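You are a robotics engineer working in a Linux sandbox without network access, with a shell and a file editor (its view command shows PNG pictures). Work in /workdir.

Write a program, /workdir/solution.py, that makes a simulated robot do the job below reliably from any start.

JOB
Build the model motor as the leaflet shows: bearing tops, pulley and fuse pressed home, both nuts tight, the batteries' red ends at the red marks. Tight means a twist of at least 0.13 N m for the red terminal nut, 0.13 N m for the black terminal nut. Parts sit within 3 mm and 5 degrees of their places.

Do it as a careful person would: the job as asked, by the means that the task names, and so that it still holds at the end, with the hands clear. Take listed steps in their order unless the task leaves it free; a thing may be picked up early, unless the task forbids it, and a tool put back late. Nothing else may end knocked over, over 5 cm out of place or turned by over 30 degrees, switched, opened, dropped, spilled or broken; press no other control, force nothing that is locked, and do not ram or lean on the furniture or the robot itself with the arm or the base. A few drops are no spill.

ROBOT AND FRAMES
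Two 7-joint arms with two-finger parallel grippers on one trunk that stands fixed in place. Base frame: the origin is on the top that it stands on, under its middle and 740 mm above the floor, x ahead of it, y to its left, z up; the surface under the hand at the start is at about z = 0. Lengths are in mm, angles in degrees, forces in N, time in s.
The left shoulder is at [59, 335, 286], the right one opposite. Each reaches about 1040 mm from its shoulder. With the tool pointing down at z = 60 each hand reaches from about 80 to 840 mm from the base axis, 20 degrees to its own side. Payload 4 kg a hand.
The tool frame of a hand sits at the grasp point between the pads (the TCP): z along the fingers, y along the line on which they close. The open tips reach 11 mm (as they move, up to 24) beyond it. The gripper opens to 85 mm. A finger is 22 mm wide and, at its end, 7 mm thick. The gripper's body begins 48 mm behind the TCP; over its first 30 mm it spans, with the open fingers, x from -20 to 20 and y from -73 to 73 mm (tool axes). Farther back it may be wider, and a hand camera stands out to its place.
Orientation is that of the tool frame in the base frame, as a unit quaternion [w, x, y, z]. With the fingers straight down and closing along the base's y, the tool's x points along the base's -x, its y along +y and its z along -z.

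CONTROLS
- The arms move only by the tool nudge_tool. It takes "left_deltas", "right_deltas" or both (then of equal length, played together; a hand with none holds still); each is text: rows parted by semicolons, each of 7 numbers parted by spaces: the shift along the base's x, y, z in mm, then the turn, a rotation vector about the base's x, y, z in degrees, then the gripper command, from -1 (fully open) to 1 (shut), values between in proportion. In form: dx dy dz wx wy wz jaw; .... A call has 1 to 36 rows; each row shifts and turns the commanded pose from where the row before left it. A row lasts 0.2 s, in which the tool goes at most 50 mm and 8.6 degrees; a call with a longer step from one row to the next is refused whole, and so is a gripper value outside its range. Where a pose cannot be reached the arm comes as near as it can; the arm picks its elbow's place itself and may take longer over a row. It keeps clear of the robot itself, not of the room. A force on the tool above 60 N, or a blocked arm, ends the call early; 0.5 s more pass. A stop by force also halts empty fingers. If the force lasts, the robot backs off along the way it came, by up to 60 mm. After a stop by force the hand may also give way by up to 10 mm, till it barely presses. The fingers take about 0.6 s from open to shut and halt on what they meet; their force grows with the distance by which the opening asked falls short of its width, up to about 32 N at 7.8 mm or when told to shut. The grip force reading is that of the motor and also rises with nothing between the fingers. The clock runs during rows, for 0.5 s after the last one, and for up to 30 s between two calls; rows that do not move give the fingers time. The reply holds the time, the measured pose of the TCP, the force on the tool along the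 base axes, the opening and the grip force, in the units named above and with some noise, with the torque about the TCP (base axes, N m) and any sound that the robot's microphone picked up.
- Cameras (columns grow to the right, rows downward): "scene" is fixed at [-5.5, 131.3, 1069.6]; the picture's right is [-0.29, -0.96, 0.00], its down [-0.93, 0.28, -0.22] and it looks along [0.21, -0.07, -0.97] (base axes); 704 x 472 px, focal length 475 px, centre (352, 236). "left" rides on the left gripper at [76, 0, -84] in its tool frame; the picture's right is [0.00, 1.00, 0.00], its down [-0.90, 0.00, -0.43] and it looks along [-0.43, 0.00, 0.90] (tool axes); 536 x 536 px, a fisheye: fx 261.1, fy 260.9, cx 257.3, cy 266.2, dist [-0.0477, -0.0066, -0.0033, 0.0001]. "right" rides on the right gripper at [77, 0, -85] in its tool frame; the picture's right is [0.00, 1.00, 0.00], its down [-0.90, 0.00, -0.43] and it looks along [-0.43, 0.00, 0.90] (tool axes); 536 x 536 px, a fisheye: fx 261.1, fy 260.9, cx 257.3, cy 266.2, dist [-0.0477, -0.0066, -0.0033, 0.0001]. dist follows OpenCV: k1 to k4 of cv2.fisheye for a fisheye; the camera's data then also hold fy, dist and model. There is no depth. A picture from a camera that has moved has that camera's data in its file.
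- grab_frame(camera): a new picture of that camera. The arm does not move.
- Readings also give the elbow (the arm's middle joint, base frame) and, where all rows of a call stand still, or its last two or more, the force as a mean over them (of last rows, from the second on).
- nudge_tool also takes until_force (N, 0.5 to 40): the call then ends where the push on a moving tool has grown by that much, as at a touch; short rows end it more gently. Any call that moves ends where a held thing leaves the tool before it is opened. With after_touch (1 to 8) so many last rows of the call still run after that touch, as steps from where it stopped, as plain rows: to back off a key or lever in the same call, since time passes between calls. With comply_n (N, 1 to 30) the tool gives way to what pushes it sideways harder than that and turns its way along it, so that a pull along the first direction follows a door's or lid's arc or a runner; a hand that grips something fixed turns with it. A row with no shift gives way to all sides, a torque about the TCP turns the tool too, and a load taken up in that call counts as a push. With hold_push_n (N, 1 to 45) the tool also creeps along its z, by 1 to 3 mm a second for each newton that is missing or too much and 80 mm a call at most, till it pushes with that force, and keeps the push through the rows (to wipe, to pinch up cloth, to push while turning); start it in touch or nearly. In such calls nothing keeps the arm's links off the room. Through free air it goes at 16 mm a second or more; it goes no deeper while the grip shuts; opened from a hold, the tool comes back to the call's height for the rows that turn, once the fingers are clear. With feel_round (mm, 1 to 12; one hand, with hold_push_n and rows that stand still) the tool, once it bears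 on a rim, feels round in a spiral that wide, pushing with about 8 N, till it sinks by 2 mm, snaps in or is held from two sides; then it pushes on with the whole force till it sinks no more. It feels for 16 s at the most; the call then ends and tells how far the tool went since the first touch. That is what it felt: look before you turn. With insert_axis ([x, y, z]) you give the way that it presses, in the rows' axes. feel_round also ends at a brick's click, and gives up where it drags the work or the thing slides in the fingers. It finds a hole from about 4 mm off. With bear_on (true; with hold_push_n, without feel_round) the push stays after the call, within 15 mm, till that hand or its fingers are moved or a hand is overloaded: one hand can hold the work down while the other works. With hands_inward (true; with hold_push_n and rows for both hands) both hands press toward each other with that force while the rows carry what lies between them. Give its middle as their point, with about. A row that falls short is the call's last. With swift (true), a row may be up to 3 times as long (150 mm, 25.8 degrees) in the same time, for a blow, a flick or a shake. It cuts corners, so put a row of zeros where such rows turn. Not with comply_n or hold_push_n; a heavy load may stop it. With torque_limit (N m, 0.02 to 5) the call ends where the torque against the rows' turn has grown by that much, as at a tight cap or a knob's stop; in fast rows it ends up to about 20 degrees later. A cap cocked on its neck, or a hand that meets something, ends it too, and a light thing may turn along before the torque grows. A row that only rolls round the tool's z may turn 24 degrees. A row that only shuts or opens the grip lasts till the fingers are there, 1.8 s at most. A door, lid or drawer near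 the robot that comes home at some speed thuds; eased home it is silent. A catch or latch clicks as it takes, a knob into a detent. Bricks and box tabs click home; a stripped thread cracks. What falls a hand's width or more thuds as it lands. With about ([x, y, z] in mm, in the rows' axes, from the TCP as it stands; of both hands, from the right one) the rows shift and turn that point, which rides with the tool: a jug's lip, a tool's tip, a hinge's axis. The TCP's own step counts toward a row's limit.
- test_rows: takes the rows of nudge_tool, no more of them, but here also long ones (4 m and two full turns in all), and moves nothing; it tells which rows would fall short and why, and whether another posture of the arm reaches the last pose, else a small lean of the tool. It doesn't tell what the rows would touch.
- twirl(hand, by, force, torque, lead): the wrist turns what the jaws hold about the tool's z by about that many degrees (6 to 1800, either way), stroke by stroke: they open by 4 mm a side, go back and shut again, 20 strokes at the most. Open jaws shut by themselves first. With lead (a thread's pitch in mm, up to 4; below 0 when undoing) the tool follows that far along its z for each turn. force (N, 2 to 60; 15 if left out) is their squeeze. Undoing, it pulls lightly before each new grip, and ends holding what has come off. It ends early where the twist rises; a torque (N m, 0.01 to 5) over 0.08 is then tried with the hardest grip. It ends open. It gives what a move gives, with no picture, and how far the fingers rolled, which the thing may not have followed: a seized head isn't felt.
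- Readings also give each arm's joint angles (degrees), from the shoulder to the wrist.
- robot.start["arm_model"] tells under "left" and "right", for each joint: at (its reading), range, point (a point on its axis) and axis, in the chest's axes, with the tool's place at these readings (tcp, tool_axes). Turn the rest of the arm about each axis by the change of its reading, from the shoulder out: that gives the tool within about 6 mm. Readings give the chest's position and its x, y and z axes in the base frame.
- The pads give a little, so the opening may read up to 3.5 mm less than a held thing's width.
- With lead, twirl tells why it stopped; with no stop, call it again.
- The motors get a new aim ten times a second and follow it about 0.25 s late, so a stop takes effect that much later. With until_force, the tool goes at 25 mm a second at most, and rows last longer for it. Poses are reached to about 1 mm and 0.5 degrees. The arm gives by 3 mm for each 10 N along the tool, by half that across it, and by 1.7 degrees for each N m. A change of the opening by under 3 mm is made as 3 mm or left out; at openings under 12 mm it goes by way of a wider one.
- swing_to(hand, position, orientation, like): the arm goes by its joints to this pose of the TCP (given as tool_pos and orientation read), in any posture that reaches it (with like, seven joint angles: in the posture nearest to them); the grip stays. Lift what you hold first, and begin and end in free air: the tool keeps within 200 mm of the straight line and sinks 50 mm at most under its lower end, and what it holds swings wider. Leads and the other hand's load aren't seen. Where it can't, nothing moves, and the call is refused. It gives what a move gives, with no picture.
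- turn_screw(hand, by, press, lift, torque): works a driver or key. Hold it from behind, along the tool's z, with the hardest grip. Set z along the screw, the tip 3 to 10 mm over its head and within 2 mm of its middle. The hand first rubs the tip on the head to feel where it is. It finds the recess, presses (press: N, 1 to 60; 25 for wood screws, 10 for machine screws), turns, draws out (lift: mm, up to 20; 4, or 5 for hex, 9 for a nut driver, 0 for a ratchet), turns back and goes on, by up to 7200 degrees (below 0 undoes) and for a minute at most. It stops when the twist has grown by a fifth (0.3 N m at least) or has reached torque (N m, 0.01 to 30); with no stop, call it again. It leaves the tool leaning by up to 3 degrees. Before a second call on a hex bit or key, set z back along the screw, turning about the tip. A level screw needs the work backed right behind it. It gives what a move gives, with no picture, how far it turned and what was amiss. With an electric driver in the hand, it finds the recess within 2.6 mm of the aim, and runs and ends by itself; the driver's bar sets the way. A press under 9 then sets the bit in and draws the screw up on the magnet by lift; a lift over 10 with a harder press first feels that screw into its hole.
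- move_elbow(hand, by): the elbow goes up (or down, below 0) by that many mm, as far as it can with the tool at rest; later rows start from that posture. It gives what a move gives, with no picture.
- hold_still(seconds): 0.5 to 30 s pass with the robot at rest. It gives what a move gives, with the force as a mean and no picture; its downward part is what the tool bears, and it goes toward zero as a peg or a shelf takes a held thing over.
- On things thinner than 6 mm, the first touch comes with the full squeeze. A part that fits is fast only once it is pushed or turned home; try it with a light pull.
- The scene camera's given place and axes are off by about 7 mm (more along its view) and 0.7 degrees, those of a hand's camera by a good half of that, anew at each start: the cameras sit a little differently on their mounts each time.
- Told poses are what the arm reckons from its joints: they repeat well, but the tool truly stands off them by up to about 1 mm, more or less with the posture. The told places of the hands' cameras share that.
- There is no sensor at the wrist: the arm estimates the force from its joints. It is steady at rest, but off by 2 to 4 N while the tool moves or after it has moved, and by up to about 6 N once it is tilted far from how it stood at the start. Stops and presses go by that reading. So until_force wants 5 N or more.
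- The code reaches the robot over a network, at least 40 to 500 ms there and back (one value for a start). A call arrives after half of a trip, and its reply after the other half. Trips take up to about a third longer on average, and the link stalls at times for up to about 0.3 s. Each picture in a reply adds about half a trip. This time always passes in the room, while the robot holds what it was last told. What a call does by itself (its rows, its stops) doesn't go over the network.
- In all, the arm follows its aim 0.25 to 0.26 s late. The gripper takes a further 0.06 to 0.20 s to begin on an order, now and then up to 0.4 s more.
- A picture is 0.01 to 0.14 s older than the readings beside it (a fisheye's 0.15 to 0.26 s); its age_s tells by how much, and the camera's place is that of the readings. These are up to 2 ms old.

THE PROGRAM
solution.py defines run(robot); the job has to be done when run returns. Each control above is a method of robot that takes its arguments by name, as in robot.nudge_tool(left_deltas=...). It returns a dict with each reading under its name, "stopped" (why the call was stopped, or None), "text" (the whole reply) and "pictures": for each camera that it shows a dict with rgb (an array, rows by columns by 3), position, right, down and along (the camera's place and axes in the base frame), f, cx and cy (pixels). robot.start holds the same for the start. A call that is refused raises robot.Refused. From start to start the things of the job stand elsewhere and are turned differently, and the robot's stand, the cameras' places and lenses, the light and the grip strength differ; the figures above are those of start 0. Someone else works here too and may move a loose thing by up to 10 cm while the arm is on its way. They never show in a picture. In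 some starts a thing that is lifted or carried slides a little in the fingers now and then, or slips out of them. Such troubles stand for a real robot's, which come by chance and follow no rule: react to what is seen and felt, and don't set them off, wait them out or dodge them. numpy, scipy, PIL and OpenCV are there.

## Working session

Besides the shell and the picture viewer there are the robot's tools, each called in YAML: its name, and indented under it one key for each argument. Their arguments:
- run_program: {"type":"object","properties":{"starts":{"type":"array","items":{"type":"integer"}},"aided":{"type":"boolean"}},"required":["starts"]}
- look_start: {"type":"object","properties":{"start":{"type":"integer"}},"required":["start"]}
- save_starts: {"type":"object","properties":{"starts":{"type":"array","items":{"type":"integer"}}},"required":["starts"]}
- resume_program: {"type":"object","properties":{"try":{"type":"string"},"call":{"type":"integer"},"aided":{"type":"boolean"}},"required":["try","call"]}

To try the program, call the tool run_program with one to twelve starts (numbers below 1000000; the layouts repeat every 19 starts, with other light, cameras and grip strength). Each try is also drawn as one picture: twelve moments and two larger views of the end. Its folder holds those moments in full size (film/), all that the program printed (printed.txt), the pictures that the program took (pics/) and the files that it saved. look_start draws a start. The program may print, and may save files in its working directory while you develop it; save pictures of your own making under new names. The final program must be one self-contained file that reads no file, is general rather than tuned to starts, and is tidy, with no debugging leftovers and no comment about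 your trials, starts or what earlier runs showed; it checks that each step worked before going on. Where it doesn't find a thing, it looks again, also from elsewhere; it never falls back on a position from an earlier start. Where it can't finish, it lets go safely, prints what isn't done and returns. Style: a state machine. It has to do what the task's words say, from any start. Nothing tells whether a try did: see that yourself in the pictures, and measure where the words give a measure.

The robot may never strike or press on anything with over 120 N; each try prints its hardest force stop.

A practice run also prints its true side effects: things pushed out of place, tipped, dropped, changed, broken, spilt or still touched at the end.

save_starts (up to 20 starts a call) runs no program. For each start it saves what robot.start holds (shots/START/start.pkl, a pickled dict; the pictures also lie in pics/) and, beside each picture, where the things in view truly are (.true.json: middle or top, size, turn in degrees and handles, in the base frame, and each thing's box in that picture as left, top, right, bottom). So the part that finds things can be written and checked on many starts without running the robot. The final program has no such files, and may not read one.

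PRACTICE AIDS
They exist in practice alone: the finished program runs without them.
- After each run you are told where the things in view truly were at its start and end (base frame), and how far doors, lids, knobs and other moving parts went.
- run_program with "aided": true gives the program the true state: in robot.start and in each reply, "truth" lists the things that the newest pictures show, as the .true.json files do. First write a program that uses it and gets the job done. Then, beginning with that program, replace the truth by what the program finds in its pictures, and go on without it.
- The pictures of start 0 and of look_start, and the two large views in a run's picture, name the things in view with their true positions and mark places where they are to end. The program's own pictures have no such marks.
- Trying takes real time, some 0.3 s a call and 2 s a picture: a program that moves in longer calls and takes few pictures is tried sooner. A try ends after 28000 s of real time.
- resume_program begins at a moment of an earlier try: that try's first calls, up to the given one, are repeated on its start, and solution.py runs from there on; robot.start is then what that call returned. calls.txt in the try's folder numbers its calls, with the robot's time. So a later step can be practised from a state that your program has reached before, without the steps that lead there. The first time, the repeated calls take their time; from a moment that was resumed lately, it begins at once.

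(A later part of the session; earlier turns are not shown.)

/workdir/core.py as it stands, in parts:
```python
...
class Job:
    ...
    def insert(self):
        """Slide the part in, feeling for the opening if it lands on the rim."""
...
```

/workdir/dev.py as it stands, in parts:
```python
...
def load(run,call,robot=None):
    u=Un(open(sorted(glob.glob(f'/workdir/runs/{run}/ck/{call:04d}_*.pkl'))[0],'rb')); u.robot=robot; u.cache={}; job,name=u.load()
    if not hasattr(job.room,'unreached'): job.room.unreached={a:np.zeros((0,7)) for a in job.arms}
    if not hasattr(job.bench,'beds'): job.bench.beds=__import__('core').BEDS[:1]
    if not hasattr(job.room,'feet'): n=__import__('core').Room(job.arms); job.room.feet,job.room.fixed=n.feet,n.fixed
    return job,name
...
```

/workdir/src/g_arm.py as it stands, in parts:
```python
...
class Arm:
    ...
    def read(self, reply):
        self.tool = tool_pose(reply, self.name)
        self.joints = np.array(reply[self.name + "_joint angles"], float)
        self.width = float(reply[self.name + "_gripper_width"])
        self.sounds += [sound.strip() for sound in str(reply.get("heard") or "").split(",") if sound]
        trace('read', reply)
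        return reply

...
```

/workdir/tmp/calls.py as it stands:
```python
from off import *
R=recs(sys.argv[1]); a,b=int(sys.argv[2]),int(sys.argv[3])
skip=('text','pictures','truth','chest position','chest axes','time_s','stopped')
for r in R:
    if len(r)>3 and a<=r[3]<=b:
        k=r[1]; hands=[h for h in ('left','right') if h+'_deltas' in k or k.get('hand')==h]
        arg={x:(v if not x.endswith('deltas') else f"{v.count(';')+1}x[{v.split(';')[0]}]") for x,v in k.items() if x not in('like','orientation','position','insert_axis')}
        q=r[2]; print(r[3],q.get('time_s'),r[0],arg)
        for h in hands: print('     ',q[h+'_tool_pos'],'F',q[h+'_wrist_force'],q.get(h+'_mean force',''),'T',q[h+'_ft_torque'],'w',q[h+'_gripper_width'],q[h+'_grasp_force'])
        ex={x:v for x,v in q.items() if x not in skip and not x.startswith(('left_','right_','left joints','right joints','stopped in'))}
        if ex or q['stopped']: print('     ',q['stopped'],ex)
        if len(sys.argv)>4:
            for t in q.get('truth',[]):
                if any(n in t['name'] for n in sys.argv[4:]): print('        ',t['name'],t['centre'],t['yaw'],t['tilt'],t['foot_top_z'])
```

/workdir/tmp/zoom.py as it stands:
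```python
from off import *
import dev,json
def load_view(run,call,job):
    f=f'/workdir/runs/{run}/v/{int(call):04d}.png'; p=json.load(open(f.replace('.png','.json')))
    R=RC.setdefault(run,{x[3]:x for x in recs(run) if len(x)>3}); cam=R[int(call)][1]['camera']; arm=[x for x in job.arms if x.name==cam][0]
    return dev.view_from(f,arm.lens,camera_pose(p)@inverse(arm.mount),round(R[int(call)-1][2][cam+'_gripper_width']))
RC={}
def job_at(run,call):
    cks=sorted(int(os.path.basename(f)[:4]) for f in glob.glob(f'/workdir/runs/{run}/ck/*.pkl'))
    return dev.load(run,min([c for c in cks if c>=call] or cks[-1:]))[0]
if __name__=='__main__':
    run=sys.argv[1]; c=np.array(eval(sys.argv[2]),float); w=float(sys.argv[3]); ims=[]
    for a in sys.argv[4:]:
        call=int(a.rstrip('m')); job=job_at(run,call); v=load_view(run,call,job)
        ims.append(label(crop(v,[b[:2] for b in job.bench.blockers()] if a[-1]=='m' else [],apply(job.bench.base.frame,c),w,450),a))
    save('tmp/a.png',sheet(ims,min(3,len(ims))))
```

```bash
cd /workdir && ./sl 052_start141 'fuse' | cut -c1-230 | head -60; echo; ./sl 052_start145 'fuse' | cut -c1-230 | head -150
```

```text
868 check black nut [(0.46, 0.2), (0.49, 2.0), (0.5, 2.4), (0.55, 2.6), (0.5, 2.4), (0.55, 1.4), (0.52, 2.8)] [ 0.1 -0.2 0. ]
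868 colour 208 0.8 0.46
882 refind (0.83, ([411.1, 220.7, 7.9]), ([1.3, 1. ]), 4.8)
882 plan right 2.13 18.8 33 [0, 0] [ -0. -22.4 2.8] STAGE
890 refind (0.83, ([411.1, 220.7, 7.9]), ([0. , 0.5]), 4.8)
890 == pick fuse
894 touched [-0.5 -0.6 2.4] 7.00 4.56
896 closed 19.6 18.79 [-0.3 -0.7 1. ]
898 grasp 0.77 [-0.91 0.13 -0. ]
899 == set_down fuse
903 hold 0.75 0.41 0.49 -0.0
905 set -0.45
913 refind (0.99, ([152.6, 164.8, 3.5]), ([1.1, 0.7]), 0.4)
913 plan right 4.67 18.8 33 [60, 30] [ 0. 19.5 21.8] STAGE
920 refind (1.02, ([152.5, 164.6, 3.1]), ([0.2, 0.9]), 0.1)
920 == pick fuse
924 touched [-1. -0. 1.3] 8.72 -0.20
926 closed 18.8 18.8 [0. 0.1 0.7]
928 grasp 0.86 [0.02 0.26 0.01]
929 == set_down fuse
934 hold 0.68 0.35 0.25 0.25 0.00 0.1
936 set 0.76
944 refind (0.92, ([159.7, 0.7, 9. ]), ([1.4, 5.3]), -0.5)
944 plan left 1.36 18.8 33 [6, 0] [ 0. -0. 28.2] 
950 refind (0.77, ([159.8, 0.4, 9.7]), ([1. , 1.8]), 0.1)
950 == pick fuse
954 closed 18.8 18.8 [-0.4 -0.2 0.3]
956 grasp 0.64 [-0.32 0.03 -0. ]
961 hold 0.58 0.26 0.11 0.08 -0.0
964 hold 0.61 0.62 0.34 0.41 -0.0
965 lined [-0.02 -0.46 0.09]
969 pushed (0, 0) [ 0.35 -4.78 0.11] []
973 hold 0.49 0.52 0.48 0.49 -0.6
977 pushed (1.7, 0) [ 0.34 -5.3 -3.69] []
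981 hold 0.56 0.47 0.29 0.33 -0.6
985 pushed (-1.7, 0) [-0.32 1.19 -3.51] []
989 hold 0.54 0.52 0.32 0.33 0.1
993 pushed (0, 1.5) [-2.48 -0.93 -3.41] []
997 hold 0.44 0.33 0.09 0.45 0.1
1001 pushed (0, -1.5) [ 2.22 -0.49 -3.5 ] []
1005 hold 0.35 0.27 0.30 0.38 -0.0
1009 pushed (3.4, 0) [ 0.27 -4.3 -3.9 ] []
1013 hold 0.54 0.45 0.45 0.32 -0.0
1017 pushed (-3.4, 0) [ 0.65 3.7 -3.61] []
1021 hold 0.52 0.39 0.37 0.23 0.0
1023 TROUBLE the part would not go in
1024 == set_down fuse
1027 hold 0.42 0.00 0.02 0.01 -0.0
1029 set -3.97
1037 refind (0.93, ([158.9, -3.5, 3.2]), ([ 3.5, 88.2]), -0.3)
1037 plan left 5.14 18.8 33 [45, 45] [ 0. -22.4 19.5] STAGE
1044 refind (0.94, ([158.9, -3.7, 3.3]), ([0.2, 4.8]), 0.0)
1044 == pick fuse
1048 touched [0.8 0.2 0.6] 5.77 -0.16
1050 closed 18.8 18.8 [ 0.1 0.1 -0.1]
1052 grasp 0.88 [-0.03 0. 0.01]
1053 == set_down fuse
1058 hold 0.82 0.89 0.87 0.86 2.4
1060 set -1.48
1069 refind (1.01, ([153.5, 163.1, 9.8]), ([0.4, 2. ]), 0.3)

818 check black nut [(0.7, 0.2), (0.71, 0.7), (0.71, 0.6), (0.69, 1.5), (0.64, 1.3), (0.67, 1.3), (0.69, 1.1)] [ 0.1 -0.1 -0. ]
818 colour 208 0.77 0.7
833 refind (0.82, ([436.8, 424. , 8.3]), ([0.5, 7.9]), 4.9)
833 plan left 1.98 18.8 33 [0, 0] [ 0. -22.5 6.1] STAGE
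839 refind (0.82, ([436.8, 424. , 8.2]), ([0.2, 1.4]), 4.9)
839 == pick fuse
843 touched [ 0. -0.4 3.1] 7.60 3.99
845 closed 18.6 18.8 [-0.2 -0.3 1.6]
847 grasp 0.82 [-0.83 -0.19 -0. ]
848 == set_down fuse
852 hold 0.78 0.22 0.21 0.0
854 set -0.18
862 refind (1.02, ([149. , -89.2, 3.8]), ([1.2, 0.8]), 0.7)
862 plan left 4.95 18.8 33 [52, 38] [ 0. -21.3 21.1] 
869 refind (1.02, ([148.9, -89.2, 2.7]), ([0.3, 1.4]), -0.6)
869 == pick fuse
873 touched [-1.3 -0.5 0.7] 6.48 -0.24
875 closed 18.6 18.8 [-0.4 -0.7 0.1]
877 grasp 0.93 [-0.63 -0.33 -0.01]
883 hold 0.71 0.20 0.31 0.30 0.0
886 hold 0.76 0.47 0.28 0.23 -0.0
887 lined [ 1.26 -0.29 0.06]
891 pushed (0, 0) [ 0.06 -6.33 -4.92] []
895 hold 0.32 0.39 0.48 0.44 2.1
899 pushed (1.7, 0) [-0.23 -1.62 -4.83] []
903 hold 0.24 0.36 0.51 0.47 5.6
907 pushed (-1.7, 0) [ 0.55 1.21 -10.14] []
910 hold 0.39 0.2
914 pushed (0, 1.5) [ -0.96 -1.61 -10.03] []
917 hold 0.43 0.3
921 pushed (0, -1.5) [ 1.24 0.22 -10.14] []
925 hold 0.50 0.2
929 pushed (3.4, 0) [ 0.05 -3.81 -10.22] []
933 hold 0.44 0.2
937 pushed (-3.4, 0) [ 0.28 2.62 -10.14] []
941 hold 0.61 0.1
942 TROUBLE the part would not go in
943 == set_down fuse
946 hold 0.44 -0.0
949 set -4.32
959 refind (0.91, ([176.5, 177.4, 3.3]), ([ 5.2, 90.5]), 0.2)
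959 plan left 5.07 18.8 33 [53, 38] [ 0. -21.3 21.1] 
967 refind (1.0, ([176.4, 177.4, 4.7]), ([1.8, 2.1]), 1.4)
967 == pick fuse
971 touched [-1.6 -0.5 0.3] 6.14 -0.04
973 closed 19.4 18.8 [-0.8 -0.4 -0.5]
975 grasp 0.82 [-0.55 -0.01 -0. ]
981 hold 0.66 0.21 0.27 0.1
984 hold 0.77 0.38 0.30 -0.0
986 lined [-0.51 0.2 -0.41]
990 pushed (0, 0) [-0.34 -6.34 -5.49] []
994 hold 0.30 0.28 0.43 4.9
998 pushed (1.7, 0) [ 0.76 -3.51 -10.09] []
1002 hold 0.32 0.1
1006 pushed (-1.7, 0) [ 0.38 1.63 -10.01] []
1007 TROUBLE the left arm was stopped in row 10 (left hand): the held thing left the tool; the commanded pose is now the measured one
1024 search 2.5 []
1024 search 16.0 [('fuse', 0.63, ([349., 18., 18.]))]
1029 refind (0.89, ([348.8, 16.8, 18.6]), ([1.4, 0.7]), 15.0)
1029 plan right 5.66 18.8 33 [61, 30] [ 0. 19.9 22.6] STAGE
1036 refind (0.83, ([349. , 16.8, 15.8]), ([3.1, 0.6]), 12.2)
1036 == pick fuse
1040 touched [ 0. -0.1 -0.8] 5.81 14.03
1042 closed 19.4 18.8 [ 0.7 -0.2 -1.2]
1044 grasp 0.59 [-2.11 -0.05 -0.01]
1045 == set_down fuse
1050 hold 0.33 0.73 0.38 1.7
1052 set -0.29
1062 refind (0.72, ([153.5, -86.8, 3.9]), ([ 6.8, 90.4]), 0.8)
1062 plan left 2.32 18.8 33 [8, 8] [ 0. 23.4 5.9] STAGE
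1068 refind (0.86, ([153.5, -87. , 2.4]), ([0.6, 1.4]), -0.9)
1068 == pick fuse
1072 touched [ 0.1 -1. 2.2] 6.89 -0.69
1074 closed 18.6 18.8 [-0.4 -0.8 1.6]
1076 grasp 0.79 [ 0.11 -0.16 0. ]
1077 == set_down fuse
1081 hold 0.50 0.44 0.44 -0.0
1083 set 0.14
1091 refind (1.05, ([119.7, -24.6, 4. ]), ([1.5, 0.6]), 0.9)
1091 plan left 5.07 18.8 33 [52, 38] [ 0. -21.3 21.1] 
1098 refind (1.04, ([119.7, -24.7, 2.7]), ([0.3, 0.2]), -0.3)
1098 == pick fuse
1102 touched [-1.5 -0.3 0.6] 6.48 -0.28
1104 closed 18.6 18.8 [-0.8 -0.4 0. ]
1106 grasp 0.94 [-1.01 -0.25 -0.01]
1112 hold 0.67 0.47 0.30 0.29 0.0
1115 hold 0.82 0.44 0.25 0.18 -0.0
1116 lined [ 0.46 -1.25 0.36]
1120 pushed (0, 0) [ 0.09 -6. -5.02] []
1124 hold 0.28 0.27 0.48 0.46 5.1
1129 pushed (1.7, 0) [-0.3 -2.48 -9.52] []
1133 hold 0.38 0.3
1137 pushed (-1.7, 0) [-0.54 2.33 -9.54] []
1140 hold 0.36 0.3
1145 pushed (0, 1.5) [-2. 0.63 -9.93] []
1148 hold 0.30 0.3
1152 pushed (0, -1.5) [ 1.35 0.82 -9.44] []
1155 hold 0.35 0.3
1159 pushed (3.4, 0) [-0.54 -3.45 -9.62] []
1163 hold 0.42 0.3
1167 pushed (-3.4, 0) [ 0.09 3.2 -9.74] []
1171 hold 0.64 0.4
1172 TROUBLE the part would not go in
1173 == set_down fuse
1176 hold 0.48 0.2
1178 set -4.55
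1188 refind (0.75, ([180.5, 179.9, 4.1]), ([ 2.6, 91.3]), 0.7)
1188 plan left 5.04 18.8 33 [53, 38] [ 0. -21.3 21.1] 
1196 refind (0.91, ([180.4, 180.1, 5. ]), ([2.1, 1.4]), 1.7)
1196 == pick fuse
1200 touched [-2.6 -0.2 1.4] 7.23 0.11
1202 closed 18.6 18.8 [-1.8 -0.3 0.8]
1204 grasp 0.79 [-0.53 -0.35 0.01]
1210 hold 0.65 0.20 0.31 0.30 0.1
1213 hold 0.86 0.44 0.36 0.35 -0.0
1214 lined [ 0.34 -0.18 -0.44]
1217 HEARD snap
1218 pushed (0, 0) [ 0.53 -0.88 -4.34] ['snap']
1221 == verify fuse
1232 check fuse [(0.7, 0.7), (0.7, 1.5), (0.78, 2.1), (0.54, 3.4), (0.53, 3.4)] [-0.5 -0.3 0. ]
1232 colour 160 0.84 0.7
1239 refind (0.81, ([245.9, 360.4, 17.6]), ([2.6, 2.1]), 4.0)
1239 plan right 2.33 26.0 40 [8, 8] [ 2.8 0. 21.3] 
1245 refind (0.75, ([245.8, 360.5, 18.1]), ([0.5, 2.4]), 4.3)
1245 == pick rear battery
1249 closed 25.5 26.0 [-0.3 -0.3 0.5]
1251 grasp 0.59 [-0.26 -0.36 0. ]
1251 T inhand [ 0.6 0.3 -0.3] tilt 0 0
1256 hold 0.62 0.62 0.22 0.19 0.10 0.1
1256 T inhand [-0. 0. -0.2] tilt 1 0
1259 hold 0.55 0.53 0.27 0.12 0.10 -0.0
1259 T inhand [ 0.7 -0.5 -1. ] tilt 1 0
1260 lined [ 0.53 -0.75 0.1 ]
1261 short 2.1 of 8.4 [-0.16 -0.4 ]
1263 == verify rear battery
1274 check rear battery [(0.76, 1.4), (0.75, 3.8), (0.7, 4.2), (0.37, 6.2), (0.7, 7.3), (0.72, 5.6), (0.66, 5.5)] [-1.3 0.3 -0. ]
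1274 colour 460 0.87 0.76
1285 refind (0.78, ([151.7, 424.8, 13.8]), ([2. , 1.4]), 0.6)
1285 plan right 7.92 26.0 40 [24, 22] [15. 0. 17.1] STAGE
1294 refind (0.73, ([152.3, 425.1, 14.3]), ([1.8, 0.4]), 1.3)
1294 == pick front battery
1298 closed 25.8 26.0 [-0. 0.4 -1.1]
1300 grasp 0.48 [-0.81 -0.06 -0. ]
1300 T inhand [-0.2 -0.4 -0.8] tilt 0 8
1301 == set_down front battery
1307 hold 0.57 0.64 0.67 0.57 0.31 0.20 2.6
1307 T inhand [ 0.9 -0.3 -2.8] tilt 7 0
1309 set -3.00
1317 refind (0.91, ([172.4, 181. , 12.3]), ([2.7, 1. ]), -0.8)
1317 plan right 2.61 26.0 40 [8, 9] [ 2.9 0. 21.9] 
```

```bash
cd /workdir && cat src/g_arm.py; ./py tmp/calls.py 052_start145 885 896 | cut -c1-420;  ./py tmp/calls.py 052_start145 1213 1219 | cut -c1-420
```

```text
# ---------------------------------------------------------------------------
# The hands and arms
# ---------------------------------------------------------------------------

class Trouble(Exception):
    """A move or a check has failed; the state machine decides what to do about it."""


class Refusal(Trouble):
    """The robot would not make a move, and nothing has moved."""


class Overreach(Trouble):
    """The arm could not follow a move to its end."""


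FULL_OPENING = 85.0
PAD_LENGTH, PAD_HALF_WIDTH = 37.5, 11.0
TOUCH, FEEL, PRESS = 6.0, 8.0, 28.0
TIGHT, PITCH = 0.19, 1.0
NOTHING = np.zeros((0, 3))

# The foot of the scene camera's mast, with the plate that juts out over it.
MAST_FOOT = Shape([Cylinder(2, (0, 45), 53, "dark"), Box((-35, 35), (-28, 28), (45, 88), "dark"),
                   Box((-40, 74), (-25, 25), (88, 105), "dark")], 5)

# Spheres (x, y, z, radius) that hold a hand and its wrist, in the tool frame.
HAND_SPHERES = np.array(
    [(0, s * y, z, r) for s in BOTH for y, z, r in ((18, 8, 22), (38, -30, 28), (48, -70, 28))]
    + [(0, 0, -80, 42), (-44, 0, -105, 28), (82, 0, -100, 32), (58, 20, -160, 36), (58, -20, -160, 36)]
    + [(0, 0, z, 48) for z in (-130, -175, -220, -265, -310)], float)


def fingertip(width):
    """How far the fingertips reach beyond the TCP at a given opening."""
    return np.sqrt(55 ** 2 - ((width - 13) / 2) ** 2) - 30.9


@lru_cache(None)
def hand_boxes(width):
    """Low and high corners of the boxes that hold the half of a hand on the tool's +y side."""
    tip, y = fingertip(width), width / 2
    return np.array([
        [(-11, y, tip - PAD_LENGTH), (11, y + 7.5, tip)],
        [(-11, y, tip - 40), (11, y + 13, tip - 7)],
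        [(-14, y, tip - 55), (14, y + 20, tip - 38)],
        [(-14.5, y, tip - 60), (14.5, y + 32, tip - 44)],
        [(-20, y, -50), (20, y / 2 + 51, tip - 56)],
        [(-21, 0, -97), (21, 75, -48)],
        [(-42, 0, -190), (42, 44, -94)],
        [(-61, 0, -130), (-30, 23, -78)],
        [(40, 0, -132), (108, 25, -73)],
        [(35, 0, -192), (92, 48, -122)]])


@lru_cache(None)
def hand_shape(width):
    """The part of a hand that its own camera sees."""
    return Shape([Box((a[0], b[0]), (s * a[1], s * b[1]), (a[2], b[2]), "hand")
                  for a, b in hand_boxes(width)[:6] for s in BOTH])


@lru_cache(None)
def hand_corners(width):
    half = np.vstack([corners(*box) for box in hand_boxes(width)])
    return np.vstack([half, half * (1, -1, 1)])


def hand_clearance(tool, width, points):
    """The least distance between the hand and any of the points."""
    local = apply(inverse(tool), points)
    local[:, 1] = np.abs(local[:, 1])
    least = np.inf
    for low, high in hand_boxes(width):
        out = np.maximum(low - local, local - high)
        least = min(least, np.maximum(np.maximum(out[:, 0], out[:, 1]), out[:, 2]).min(initial=np.inf))
    return least


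def finger_ends(width, back=0.0):
    """Points across both fingers, a distance back from their tips."""
    return np.array([(x, side * (width / 2 + y), fingertip(width) - back)
                     for x in (-9, 0, 9) for y in (1, 6) for side in BOTH])


def overlap(tool, width, points):
    """How far the pads reach over the faces of a part of that width, given by points on it."""
    x, y, z = apply(inverse(tool), points).T
    return fingertip(width) - z[(np.abs(x) < PAD_HALF_WIDTH) & (np.abs(y) > width / 2 - 1.5)].min(initial=np.inf)


def tool_pose(reply, name):
    w, *vector = reply[name + "_orientation"]
    return pose(reply[name + "_tool_pos"], Rotation.from_quat([*vector, w]).as_matrix())


class Arm:
    """One arm with its hand and camera: its latest readings and its plain moves."""

    def __init__(self, robot, name, sounds):
        start = robot.start
        chest = pose(start["chest position"], Rotation.from_matrix(np.array(start["chest axes"]).T).as_matrix())
        self.robot, self.name, self.lens, self.sounds = robot, name, Lens(), sounds
        self.kinematics = Kinematics(start["arm_model"][name], chest)
        self.side = np.sign(self.kinematics.shoulder[1])
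        self.mount = inverse(tool_pose(start, name)) @ camera_pose(start["pictures"][name])
        self.jaw = -1.0
        self.load, self.calibrated = NOTHING, False
        self.read(start)

    def read(self, reply):
        self.tool = tool_pose(reply, self.name)
        self.joints = np.array(reply[self.name + "_joint angles"], float)
        self.width = float(reply[self.name + "_gripper_width"])
        self.sounds += [sound.strip() for sound in str(reply.get("heard") or "").split(",") if sound]
        trace('read', reply)
        return reply

    def call(self, control, **arguments):
        try:
            return self.read(getattr(self.robot, control)(**arguments))
        except self.robot.Refused as refusal:
            raise Refusal(f"{control} was refused: {refusal}") from None

    def spheres(self, joints):
        """Centres, for each row of joint angles, and radii of spheres that hold the arm and hand."""
        tools, points, _ = self.kinematics.forward(joints)
        hand = HAND_SPHERES[:, :3] @ tools[:, :3, :3].transpose(0, 2, 1) + tools[:, None, :3, 3]
        links = [points[:, a, None] + np.linspace(0.25, 1, 5)[:, None] * (points[:, b] - points[:, a])[:, None]
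                 for a, b in ((5, 3), (3, 1))]
        return np.concatenate([hand, *links], 1), np.r_[HAND_SPHERES[:, 3], np.full(10, 55.0)]

    def lowest(self, tool):
        """Height of the lowest point of the hand and its load."""
        return apply(tool, np.vstack([hand_corners(30), self.load]))[:, 2].min()

    def nudge(self, steps, **options):
        """Play rows of six numbers each, with the grip as it is."""
        rows = "; ".join(" ".join(f"{v:.3f}" for v in (*step, self.jaw)) for step in steps)
        return self.call("nudge_tool", **{self.name + "_deltas": rows}, **options)

    def steps_to(self, goal, pace, start=None):
        start = self.tool if start is None else start
        distance, angle = gap(start, goal)
        count = int(min(max(distance / pace + 0.8, angle / 7 + 1), 34))
        return [np.r_[goal[:3, 3] - start[:3, 3], rotvec(goal[:3, :3] @ start[:3, :3].T)] / count] * count

    def slide(self, goal, pace=24.0):
        """Go straight to a pose through free air."""
        reply = self.nudge(self.steps_to(goal, pace))
        if not reply["stopped"] and 1.5 < gap(self.tool, goal)[0] < 35:
            reply = self.nudge(self.steps_to(goal, pace))
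        self.check_arrival(reply, goal)

    def check_arrival(self, reply, goal):
        distance, angle = gap(self.tool, goal)
        if reply["stopped"]:
            raise Trouble(f"the {self.name} arm was {reply['stopped']}")
        if distance > 6 or angle > 4:
            raise Overreach(f"the {self.name} arm fell {distance:.0f} mm short")

    def probe(self, goal, pace=1.2, force=TOUCH):
        """Go slowly toward a pose; tells whether something was touched on the way."""
        return self.nudge(self.steps_to(goal, pace), until_force=force)["stopped"] is not None

    def push(self, way, force, rows, **options):
        """Bear on something that the hand already touches, for the time of some rows."""
        self.nudge([np.zeros(6)] * rows, hold_push_n=force, insert_axis=way.tolist(), **options)

    def swing(self, goal, joints):
        x, y, z, w = Rotation.from_matrix(goal[:3, :3]).as_quat()
        reply = self.call("swing_to", hand=self.name, position=goal[:3, 3].tolist(),
                          orientation=[float(v) for v in (w, x, y, z)], like=joints.tolist())
        self.check_arrival(reply, goal)

    def open_to(self, width):
        jaw = float(np.clip(1 - 2 * width / FULL_OPENING, -1, 1))
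        if jaw != self.jaw:
            self.jaw = jaw
            self.nudge([np.zeros(6)])

    def twirl(self, angle):
        """Screw a nut down by an angle; tells how far the fingers rolled and whether it resisted."""
        reply = self.call("twirl", hand=self.name, by=angle, force=15, torque=TIGHT, lead=PITCH)
        trace('twirl', reply.get("fingers rolled"), reply["stopped"], self.tool[:3, 3], self.width)
        self.jaw = 1 - 2 * self.width / FULL_OPENING
        return abs(reply.get("fingers rolled", 0.0)), "torque asked" in str(reply["stopped"])

    def look(self):
        self.call("hold_still", seconds=0.5)
        picture = self.robot.grab_frame(camera=self.name)["pictures"][self.name]
        self.tool = camera_pose(picture) @ inverse(self.mount)
        return View(picture, self.lens, [(hand_shape(round(self.width)), self.tool, 1.0), (MAST_FOOT, pose(), 2.0)])
885 1943.1 hold_still {'seconds': 0.5}
886 None grab_frame {'camera': 'left'}
      None {'taken': ''}
887 1944.6 nudge_tool {'left_deltas': '3x[0.191 -0.448 -1.441 0.076 0.037 -0.108 1.000]'}
      [353.0, 1.5, 53.3] F [0.7, -0.1, 1.5]  T [-0.12, 0.26, 0.1] w 18.6 28.3
888 1945.6 nudge_tool {'left_deltas': '2x[-0.632 0.142 1.469 -0.018 -0.215 -0.171 1.000]'}
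      [351.2, 1.2, 55.7] F [1.1, 0.0, 1.4]  T [-0.07, 0.3, 0.08] w 18.6 28.5
889 1947.6 nudge_tool {'left_deltas': '8x[0.068 0.077 -1.508 -0.003 0.043 0.022 1.000]', 'until_force': 6.0}
      [351.9, 2.0, 49.7] F [-1.0, 2.3, 2.6]  T [-0.44, 0.12, -0.07] w 18.6 28.8
      stopped in row 7 (left hand): the force on the tool changed by as much as was asked; the commanded pose now lies on the row's line, as far along as the tool got {}
890 1950.2 nudge_tool {'left_deltas': '10x[0.000 0.000 0.000 0.000 0.000 0.000 1.000]', 'hold_push_n': 30.0}
      [353.4, -4.5, 38.4] F [-0.5, -6.3, 29.6] [-0.56, -4.27, 21.97] T [0.18, 0.48, 0.07] w 18.6 28.7
891 1951.8 nudge_tool {'left_deltas': '5x[0.000 0.000 0.000 0.000 0.000 0.000 1.000]', 'hold_push_n': 6.0}
      [353.3, -4.3, 38.7] F [2.0, -7.4, 6.2] [1.88, -7.27, 9.81] T [-0.2, -0.01, 0.0] w 18.6 29.1
892 1954.3 nudge_tool {'left_deltas': '9x[-0.002 -0.005 1.947 0.000 0.000 0.000 1.000]'}
      [352.4, 1.8, 52.6] F [-0.1, 1.1, -0.4]  T [-0.08, 0.18, 0.08] w 18.6 28.7
893 1955.7 nudge_tool {'left_deltas': '4x[0.221 -1.536 0.906 -0.161 -0.058 -0.012 1.000]'}
      [352.9, -4.3, 56.9] F [-0.2, 0.8, 2.1]  T [-0.3, 0.16, 0.04] w 18.6 28.1
894 1956.8 hold_still {'seconds': 0.5}
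895 None grab_frame {'camera': 'left'}
      None {'taken': ''}
896 1958.1 nudge_tool {'left_deltas': '2x[0.023 1.772 -0.313 0.326 0.146 0.168 1.000]'}
      [353.1, -0.8, 55.9] F [-0.4, -0.3, 0.4]  T [-0.08, 0.08, 0.06] w 18.6 28.9
1213 None grab_frame {'camera': 'left'}
      None {'taken': ''}
1214 2604.8 nudge_tool {'left_deltas': '3x[0.024 -0.278 -1.710 0.079 -0.016 -0.111 1.000]'}
      [351.9, 5.1, 53.1] F [1.7, 0.3, 2.3]  T [-0.21, 0.26, 0.16] w 18.6 28.8
1215 2605.9 nudge_tool {'left_deltas': '2x[-0.174 0.088 1.722 0.002 0.080 0.052 1.000]'}
      [351.7, 4.6, 56.6] F [-0.9, 1.4, 0.2]  T [-0.14, -0.01, -0.1] w 18.6 28.4
1216 2608.2 nudge_tool {'left_deltas': '9x[-0.015 0.078 -1.406 0.012 0.014 0.001 1.000]', 'until_force': 6.0}
      [351.8, 5.7, 49.3] F [-0.5, 1.8, 2.9]  T [-0.16, -0.03, 0.08] w 18.6 29.2
      stopped in row 8 (left hand): the force on the tool changed by as much as was asked; the commanded pose now lies on the row's line, as far along as the tool got {}
1217 2610.8 nudge_tool {'left_deltas': '10x[0.000 0.000 0.000 0.000 0.000 0.000 1.000]', 'hold_push_n': 30.0}
      [352.4, 4.5, 38.9] F [-3.2, 3.5, 30.9] [-1.98, 2.32, 23.22] T [0.36, 0.08, 0.07] w 18.6 28.6
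      None {'heard': 'snap'}
1218 2612.4 nudge_tool {'left_deltas': '5x[0.000 0.000 0.000 0.000 0.000 0.000 1.000]', 'hold_push_n': 6.0}
      [352.3, 4.6, 39.6] F [0.4, -0.9, 6.6] [-0.02, -0.11, 9.8] T [0.04, -0.03, -0.02] w 18.6 29.2
1219 2613.9 nudge_tool {'left_deltas': '1x[0.000 0.000 0.000 0.000 0.000 0.000 0.393]'}
      [352.3, 4.6, 39.6] F [-0.5, -0.7, 1.4] [-0.48, -0.61, 1.81] T [-0.03, -0.05, -0.02] w 25.8 0.0
```

```bash
cd /workdir && grep -H -E "pushed|lined" runs/049_start*/log.txt runs/052_start*/log.txt | grep -B1 "pushed (0, 0)" | cut -c1-150; cat tmp/zb.py
```

```text
runs/049_start137/log.txt:[831 1565s] lined [ 0.53 -0.08  0.48]
runs/049_start137/log.txt:[835 1575s] pushed (0, 0) [-0.35 -1.7  -3.92] ['snap']
--
runs/049_start138/log.txt:[817 1940s] lined [-0.58  0.01  0.7 ]
runs/049_start138/log.txt:[821 1951s] pushed (0, 0) [ 0.39 -0.81 -3.  ] ['snap']
--
runs/049_start139/log.txt:[879 1577s] lined [-0.07 -0.61 -0.02]
runs/049_start139/log.txt:[883 1587s] pushed (0, 0) [ 0.2  -1.06 -3.71] ['snap']
--
runs/049_start140/log.txt:[835 1540s] lined [-0.57  0.7  -0.96]
runs/049_start140/log.txt:[839 1550s] pushed (0, 0) [ 0.24 -1.08 -3.06] ['snap']
--
runs/049_start153/log.txt:[743 1214s] lined [ 0.4  -0.63 -0.61]
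runs/049_start153/log.txt:[747 1225s] pushed (0, 0) [-0.18 -1.74 -2.81] ['snap']
--
runs/049_start154/log.txt:[847 1581s] lined [-1.08 -0.93  0.03]
runs/049_start154/log.txt:[851 1592s] pushed (0, 0) [ 0.02 -0.13 -3.97] ['snap']
--
runs/049_start167/log.txt:[1267 1912s] lined [-0.05 -0.08 -0.46]
runs/049_start167/log.txt:[1271 1922s] pushed (0, 0) [-0.88  0.77 -1.26] ['snap']
--
runs/052_start141/log.txt:[965 1881s] lined [-0.02 -0.46  0.09]
runs/052_start141/log.txt:[969 1893s] pushed (0, 0) [ 0.35 -4.78  0.11] []
--
runs/052_start141/log.txt:[1091 2114s] lined [0.99 0.87 0.39]
runs/052_start141/log.txt:[1095 2125s] pushed (0, 0) [ 0.7   0.62 -4.11] ['snap']
--
runs/052_start142/log.txt:[801 1658s] lined [0.32 0.31 0.17]
runs/052_start142/log.txt:[805 1669s] pushed (0, 0) [ 0.59  0.63 -0.83] ['snap']
--
runs/052_start143/log.txt:[805 1528s] lined [-0.41  0.53  0.43]
runs/052_start143/log.txt:[809 1539s] pushed (0, 0) [-0.27  0.37 -1.67] ['snap']
--
runs/052_start144/log.txt:[812 1624s] lined [-0.24 -0.31 -0.68]
runs/052_start144/log.txt:[816 1635s] pushed (0, 0) [ 0.65 -0.12 -3.08] ['snap']
--
runs/052_start145/log.txt:[887 1559s] lined [ 1.26 -0.29  0.06]
runs/052_start145/log.txt:[891 1569s] pushed (0, 0) [ 0.06 -6.33 -4.92] []
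--
runs/052_start145/log.txt:[986 1753s] lined [-0.51  0.2  -0.41]
runs/052_start145/log.txt:[990 1762s] pushed (0, 0) [-0.34 -6.34 -5.49] []
--
runs/052_start145/log.txt:[1116 2095s] lined [ 0.46 -1.25  0.36]
runs/052_start145/log.txt:[1120 2105s] pushed (0, 0) [ 0.09 -6.   -5.02] []
--
runs/052_start145/log.txt:[1214 2271s] lined [ 0.34 -0.18 -0.44]
runs/052_start145/log.txt:[1218 2281s] pushed (0, 0) [ 0.53 -0.88 -4.34] ['snap']
--
runs/052_start151/log.txt:[854 1711s] lined [-0.64  1.22  0.12]
runs/052_start151/log.txt:[858 1721s] pushed (0, 0) [-0.1  -0.19 -1.38] ['snap']
--
runs/052_start186/log.txt:[881 1584s] lined [-0.43 -0.16 -0.53]
runs/052_start186/log.txt:[885 1593s] pushed (0, 0) [-0.57  0.41 -3.04] ['snap']
# zoom at base-frame points: width run x,y,z calls...
from off import *
sys.path.insert(0,'/workdir/tmp')
from zoom import load_view,job_at
w=float(sys.argv[1]); run=sys.argv[2]; c=np.array(eval(sys.argv[3]),float); ims=[]
for a in sys.argv[4:]:
    m=a[-1]=='m'; call=int(a.rstrip('m')); job=job_at(run,call); v=load_view(run,call,job)
    ims.append(label(crop(v,[b[:2] for b in job.bench.blockers()] if m else [],apply(job.bench.base.frame,c),w,280),a))
save('tmp/a.png',sheet(ims,min(5,len(ims))))
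```

```bash
cd /workdir && ./py tmp/zb.py 60 052_start145 56,-52,28 886 886m 895 895m 903 984 984m 994 1115 1115m 1124 1213 1213m 1224 1229
```

```text
Traceback (most recent call last):
  File "/workdir/tmp/zb.py", line 7, in <module>
    m=a[-1]=='m'; call=int(a.rstrip('m')); job=job_at(run,call); v=load_view(run,call,job)
                                                                   ~~~~~~~~~^^^^^^^^^^^^^^
  File "/workdir/tmp/zoom.py", line 4, in load_view
    f=f'/workdir/runs/{run}/v/{int(call):04d}.png'; p=json.load(open(f.replace('.png','.json')))
                                                                ~~~~^^^^^^^^^^^^^^^^^^^^^^^^^^^
FileNotFoundError: [Errno 2] No such file or directory: '/workdir/runs/052_start145/v/1224.json'
```

View /workdir/tmp/a.png

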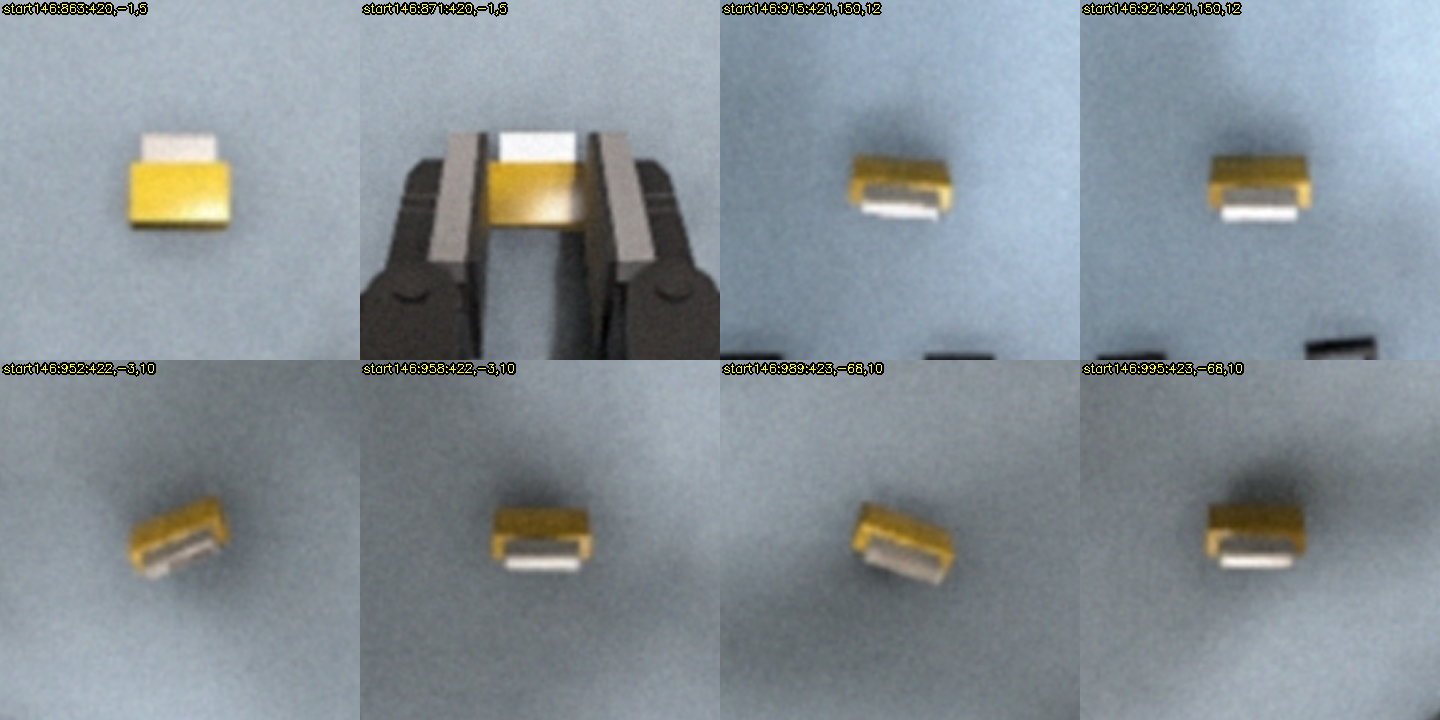

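```bash
cd /workdir && ./py tmp/zb.py 60 052_start145 56,-52,28 886 886m 895 903 910 984 984m 994 1115 1115m 1124 1213 1213m
```

```text
(no output)
```

View /workdir/tmp/a.png

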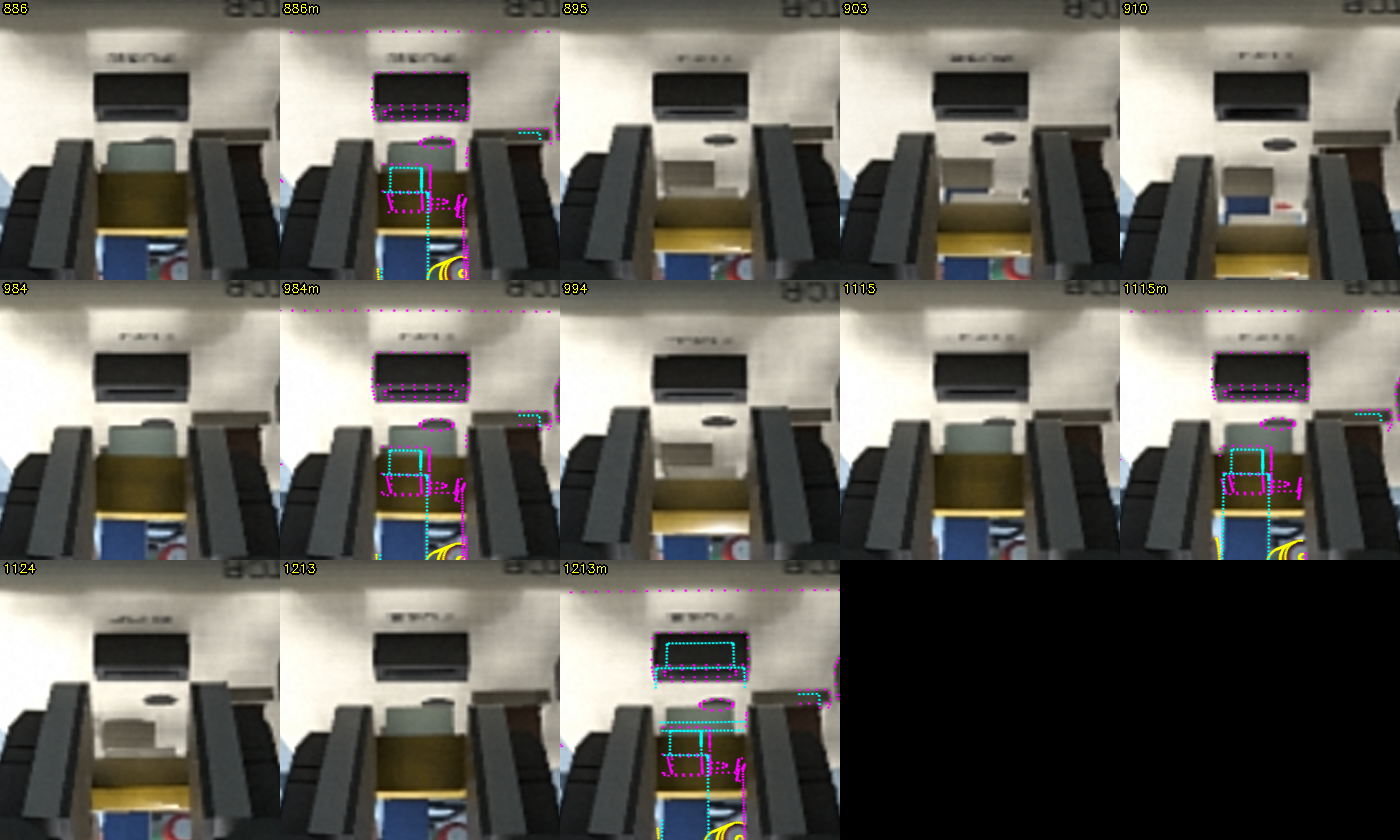

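```bash
cd /workdir && cat tmp/fz.py; ls runs | sed 's/_start.*//' | sort | uniq -c | tr '\n' ' '; python tmp/fz.py 2>&1 | tail -80 | cut -c1-260
```

```text
import glob,re,pickle,sys
sys.path.insert(0,'/workdir')
def recs(d):
    f=open(d+'/rec.pkl','rb'); out=[]
    while True:
        try: out.append(pickle.load(f))
        except (EOFError,pickle.UnpicklingError): return out
for f in sorted(glob.glob('/workdir/runs/03[0-8]_*/log.txt')+glob.glob('/workdir/runs/046*/log.txt')):
    L=open(f).read().split('\n'); n=None; out=[]
    for l in L:
        m=re.match(r'\[(\d+)',l)
        if not m: continue
        if '== insert fuse' in l: n=int(m[1]); a=n
        elif n and ('==' in l or 'TROUBLE' in l): out.append((a,int(m[1]))); n=None
    if not out: continue
    R={x[3]:x for x in recs(f[:-8]) if len(x)>3}
    s=f.split('/')[-2]
    for a,b in out:
        t=''
        for i in range(a+1,b+1):
            name,k,r=R[i][:3]
            if name!='nudge_tool': continue
            h='left' if 'left_deltas' in k else 'right'
            if 'G' not in t: t+='G%.0f'%r[h+'_grasp_force']
            if k.get('until_force',0)>20 or 'hold_push_n' in k:
                prev=[R[j][2] for j in range(i-4,i) if h+'_tool_pos' in R[j][2]][-1]
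                row=re.search(r'row (\d+)',r['stopped'] or '')
                t+=' %s(%s dz%.1f%s)'%('P' if 'until_force' in k else 'F',row[1] if row else '-',r[h+'_tool_pos'][2]-prev[h+'_tool_pos'][2],' '+r['heard'] if r.get('heard') else '')
        print(s,t[:150])
      1 002       1 003       1 004       1 005       1 006       1 007       1 008       4 009      12 010       3 011       1 012       1 013       1 014       1 015       1 016       1 017       1 018       2 019       3 020       6 021       8 022       8 023       1 024       8 025       8 026       1 027       1 028       1 029       8 030       1 031       1 032       1 033       1 034       8 035       8 036       1 037       8 038       1 039       1 040       1 041       1 042       1 043       1 044       1 045       8 046       1 047       1 048       8 049       1 050       1 051       8 052 030_start77 G39 P(19 dz-6.0 snap)
030_start78 G28 P(20 dz-9.7 snap)
030_start82 G44 P(20 dz-7.0 snap)
030_start83 G38 P(18 dz-6.0 snap)
030_start91 G30 P(17 dz-6.8 snap)
030_start94 G40 P(- dz-10.4 snap)
031_start85 G34 P(18 dz-8.1 snap)
036_start104 G39 P(17 dz-7.7 snap)
036_start105 G36 P(19 dz-8.6 snap)
036_start109 G27 P(19 dz-5.9)
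036_start109 G27 P(- dz-15.7 snap)
036_start110 G31 P(17 dz-7.4 snap)
036_start115 G27 P(20 dz-7.6 snap)
036_start116 G30 P(20 dz-8.9 snap)
036_start117 G34 P(17 dz-7.6 snap)
038_start122 G31 P(18 dz-9.1 snap)
038_start123 G26 P(18 dz-9.2 snap)
038_start124 G42 P(17 dz-7.0 snap)
038_start125 G43 P(13 dz0.2)
038_start125 G43 P(19 dz-6.1 snap)
038_start126 G39 P(18 dz-5.9 snap)
038_start127 G44 P(16 dz-3.8)
038_start127 G44 P(15 dz-0.3)
038_start127 G43 P(14 dz-0.3)
038_start127 G44 P(18 dz-4.4 snap)
038_start128 G42 P(19 dz-6.0 snap)
046_start130 G29 P(24 dz-14.8 snap) P(12 dz-0.2)
046_start131 G27 P(- dz-31.4) P(- dz-31.2) P(- dz-29.9) P(- dz-31.6) P(- dz-31.0) P(- dz-32.9) P(- dz-29.8)
046_start131 G28 P(25 dz-15.2 snap) P(14 dz-0.1)
046_start132 G32 P(26 dz-14.8 snap) P(14 dz-0.2)
046_start133 G34 P(25 dz-13.9 snap) P(14 dz0.0)
046_start136 G37 P(17 dz-7.9 snap) P(10 dz0.5 pop)
```

```bash
cd /workdir && cat > tmp/fz2.py <<'E'
import glob,re,pickle,sys,numpy as np
sys.path.insert(0,'/workdir')
def recs(d):
    f=open(d+'/rec.pkl','rb'); out=[]
    while True:
        try: out.append(pickle.load(f))
        except (EOFError,pickle.UnpicklingError): return out
for f in sorted(sum((glob.glob('/workdir/runs/%s*/log.txt'%p) for p in sys.argv[1:]),[])):
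    L=open(f).read().split('\n'); R=None; plan=''
    for l in L:
        if '] plan' in l: plan=l.split('plan')[1]
        m=re.match(r'\[(\d+).*pushed \(0, 0\) \[(.*?)\] (.*)',l)
        if not m: continue
        R=R or {x[3]:x for x in recs(f[:-8]) if len(x)>3}
        n=int(m[1]); off=np.array(m[2].split(),float)
        k=R[n][1]; h='left' if 'left_deltas' in k else 'right'
        P=[np.array(R[i][2][h+'_tool_pos']) for i in (n-3,n-2,n-1,n)]
        seat=P[3][2]-off[2]
        print(f.split('/')[-2],'G%.0f'%R[n-2][2][h+'_grasp_force'],'touch %.1f'%(P[1][2]-seat),'Fz %.1f'%R[n-2][2][h+'_wrist_force'][2],'push %.1f'%(P[2][2]-seat),off,m[3],plan)
E
python tmp/fz2.py 049 052
```

```text
049_start137 G26 touch 5.7 Fz 1.4 push -4.3 [-0.35 -1.7  -3.92] ['snap']  right 5.05 18.8 33 [60, 30] [  0.  -19.5  21.8] 
049_start138 G39 touch 6.2 Fz 1.6 push -3.9 [ 0.39 -0.81 -3.  ] ['snap']  right 5.09 18.8 33 [52, 37] [  0.  -21.3  21.1] 
049_start139 G32 touch 4.6 Fz -1.1 push -3.8 [ 0.2  -1.06 -3.71] ['snap']  left 1.5 18.8 33 [5, 0] [ 0.  -0.  28.2] 
049_start140 G24 touch 6.2 Fz 3.4 push -3.5 [ 0.24 -1.08 -3.06] ['snap']  right 4.95 18.8 33 [53, 38] [  0.  -21.3  21.1] 
049_start153 G32 touch 6.3 Fz 4.1 push -3.5 [-0.18 -1.74 -2.81] ['snap']  right 5.17 18.8 33 [52, 38] [  0.  -21.3  21.1] 
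049_start154 G27 touch 5.1 Fz 3.0 push -4.5 [ 0.02 -0.13 -3.97] ['snap']  left 4.95 18.8 33 [53, 37] [  0.  -21.3  21.1] 
049_start167 G44 touch 5.1 Fz 2.9 push -1.6 [-0.88  0.77 -1.26] ['snap']  right 1.27 18.8 33 [0, 0] [ 0.  -0.  28.2] 
052_start141 G30 touch 5.9 Fz 1.4 push -1.1 [ 0.35 -4.78  0.11] []  left 1.36 18.8 33 [6, 0] [ 0.  -0.  28.2] 
052_start141 G31 touch 5.9 Fz -0.4 push -4.2 [ 0.7   0.62 -4.11] ['snap']  right 1.33 18.8 33 [2, 0] [ 0.   0.  28.2] 
052_start142 G28 touch 5.1 Fz 2.0 push -1.3 [ 0.59  0.63 -0.83] ['snap']  left 5.03 18.8 33 [60, 30] [  0.  -19.5  21.8] 
052_start143 G30 touch 6.7 Fz -0.2 push -2.0 [-0.27  0.37 -1.67] ['snap']  right 5.14 18.8 33 [60, 30] [  0.  -19.5  21.8] 
052_start144 G33 touch 5.4 Fz 1.3 push -3.7 [ 0.65 -0.12 -3.08] ['snap']  left 5.17 18.8 33 [53, 37] [  0.  -21.3  21.1] 
052_start145 G29 touch 6.1 Fz 2.6 push -5.2 [ 0.06 -6.33 -4.92] []  left 4.95 18.8 33 [52, 38] [  0.  -21.3  21.1] 
052_start145 G29 touch 6.5 Fz 1.8 push -5.8 [-0.34 -6.34 -5.49] []  left 5.07 18.8 33 [53, 38] [  0.  -21.3  21.1] 
052_start145 G29 touch 6.0 Fz 2.6 push -5.5 [ 0.09 -6.   -5.02] []  left 5.07 18.8 33 [52, 38] [  0.  -21.3  21.1] 
052_start145 G29 touch 5.4 Fz 2.9 push -5.0 [ 0.53 -0.88 -4.34] ['snap']  left 5.04 18.8 33 [53, 38] [  0.  -21.3  21.1] 
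052_start151 G40 touch 6.4 Fz 2.3 push -1.7 [-0.1  -0.19 -1.38] ['snap']  right 5.04 18.8 33 [60, 30] [  0.  -19.5  21.8] 
052_start186 G34 touch 5.3 Fz 3.0 push -3.3 [-0.57  0.41 -3.04] ['snap']  right 1.27 18.8 33 [0, 0] [ 0.  -0.  28.2] 
```

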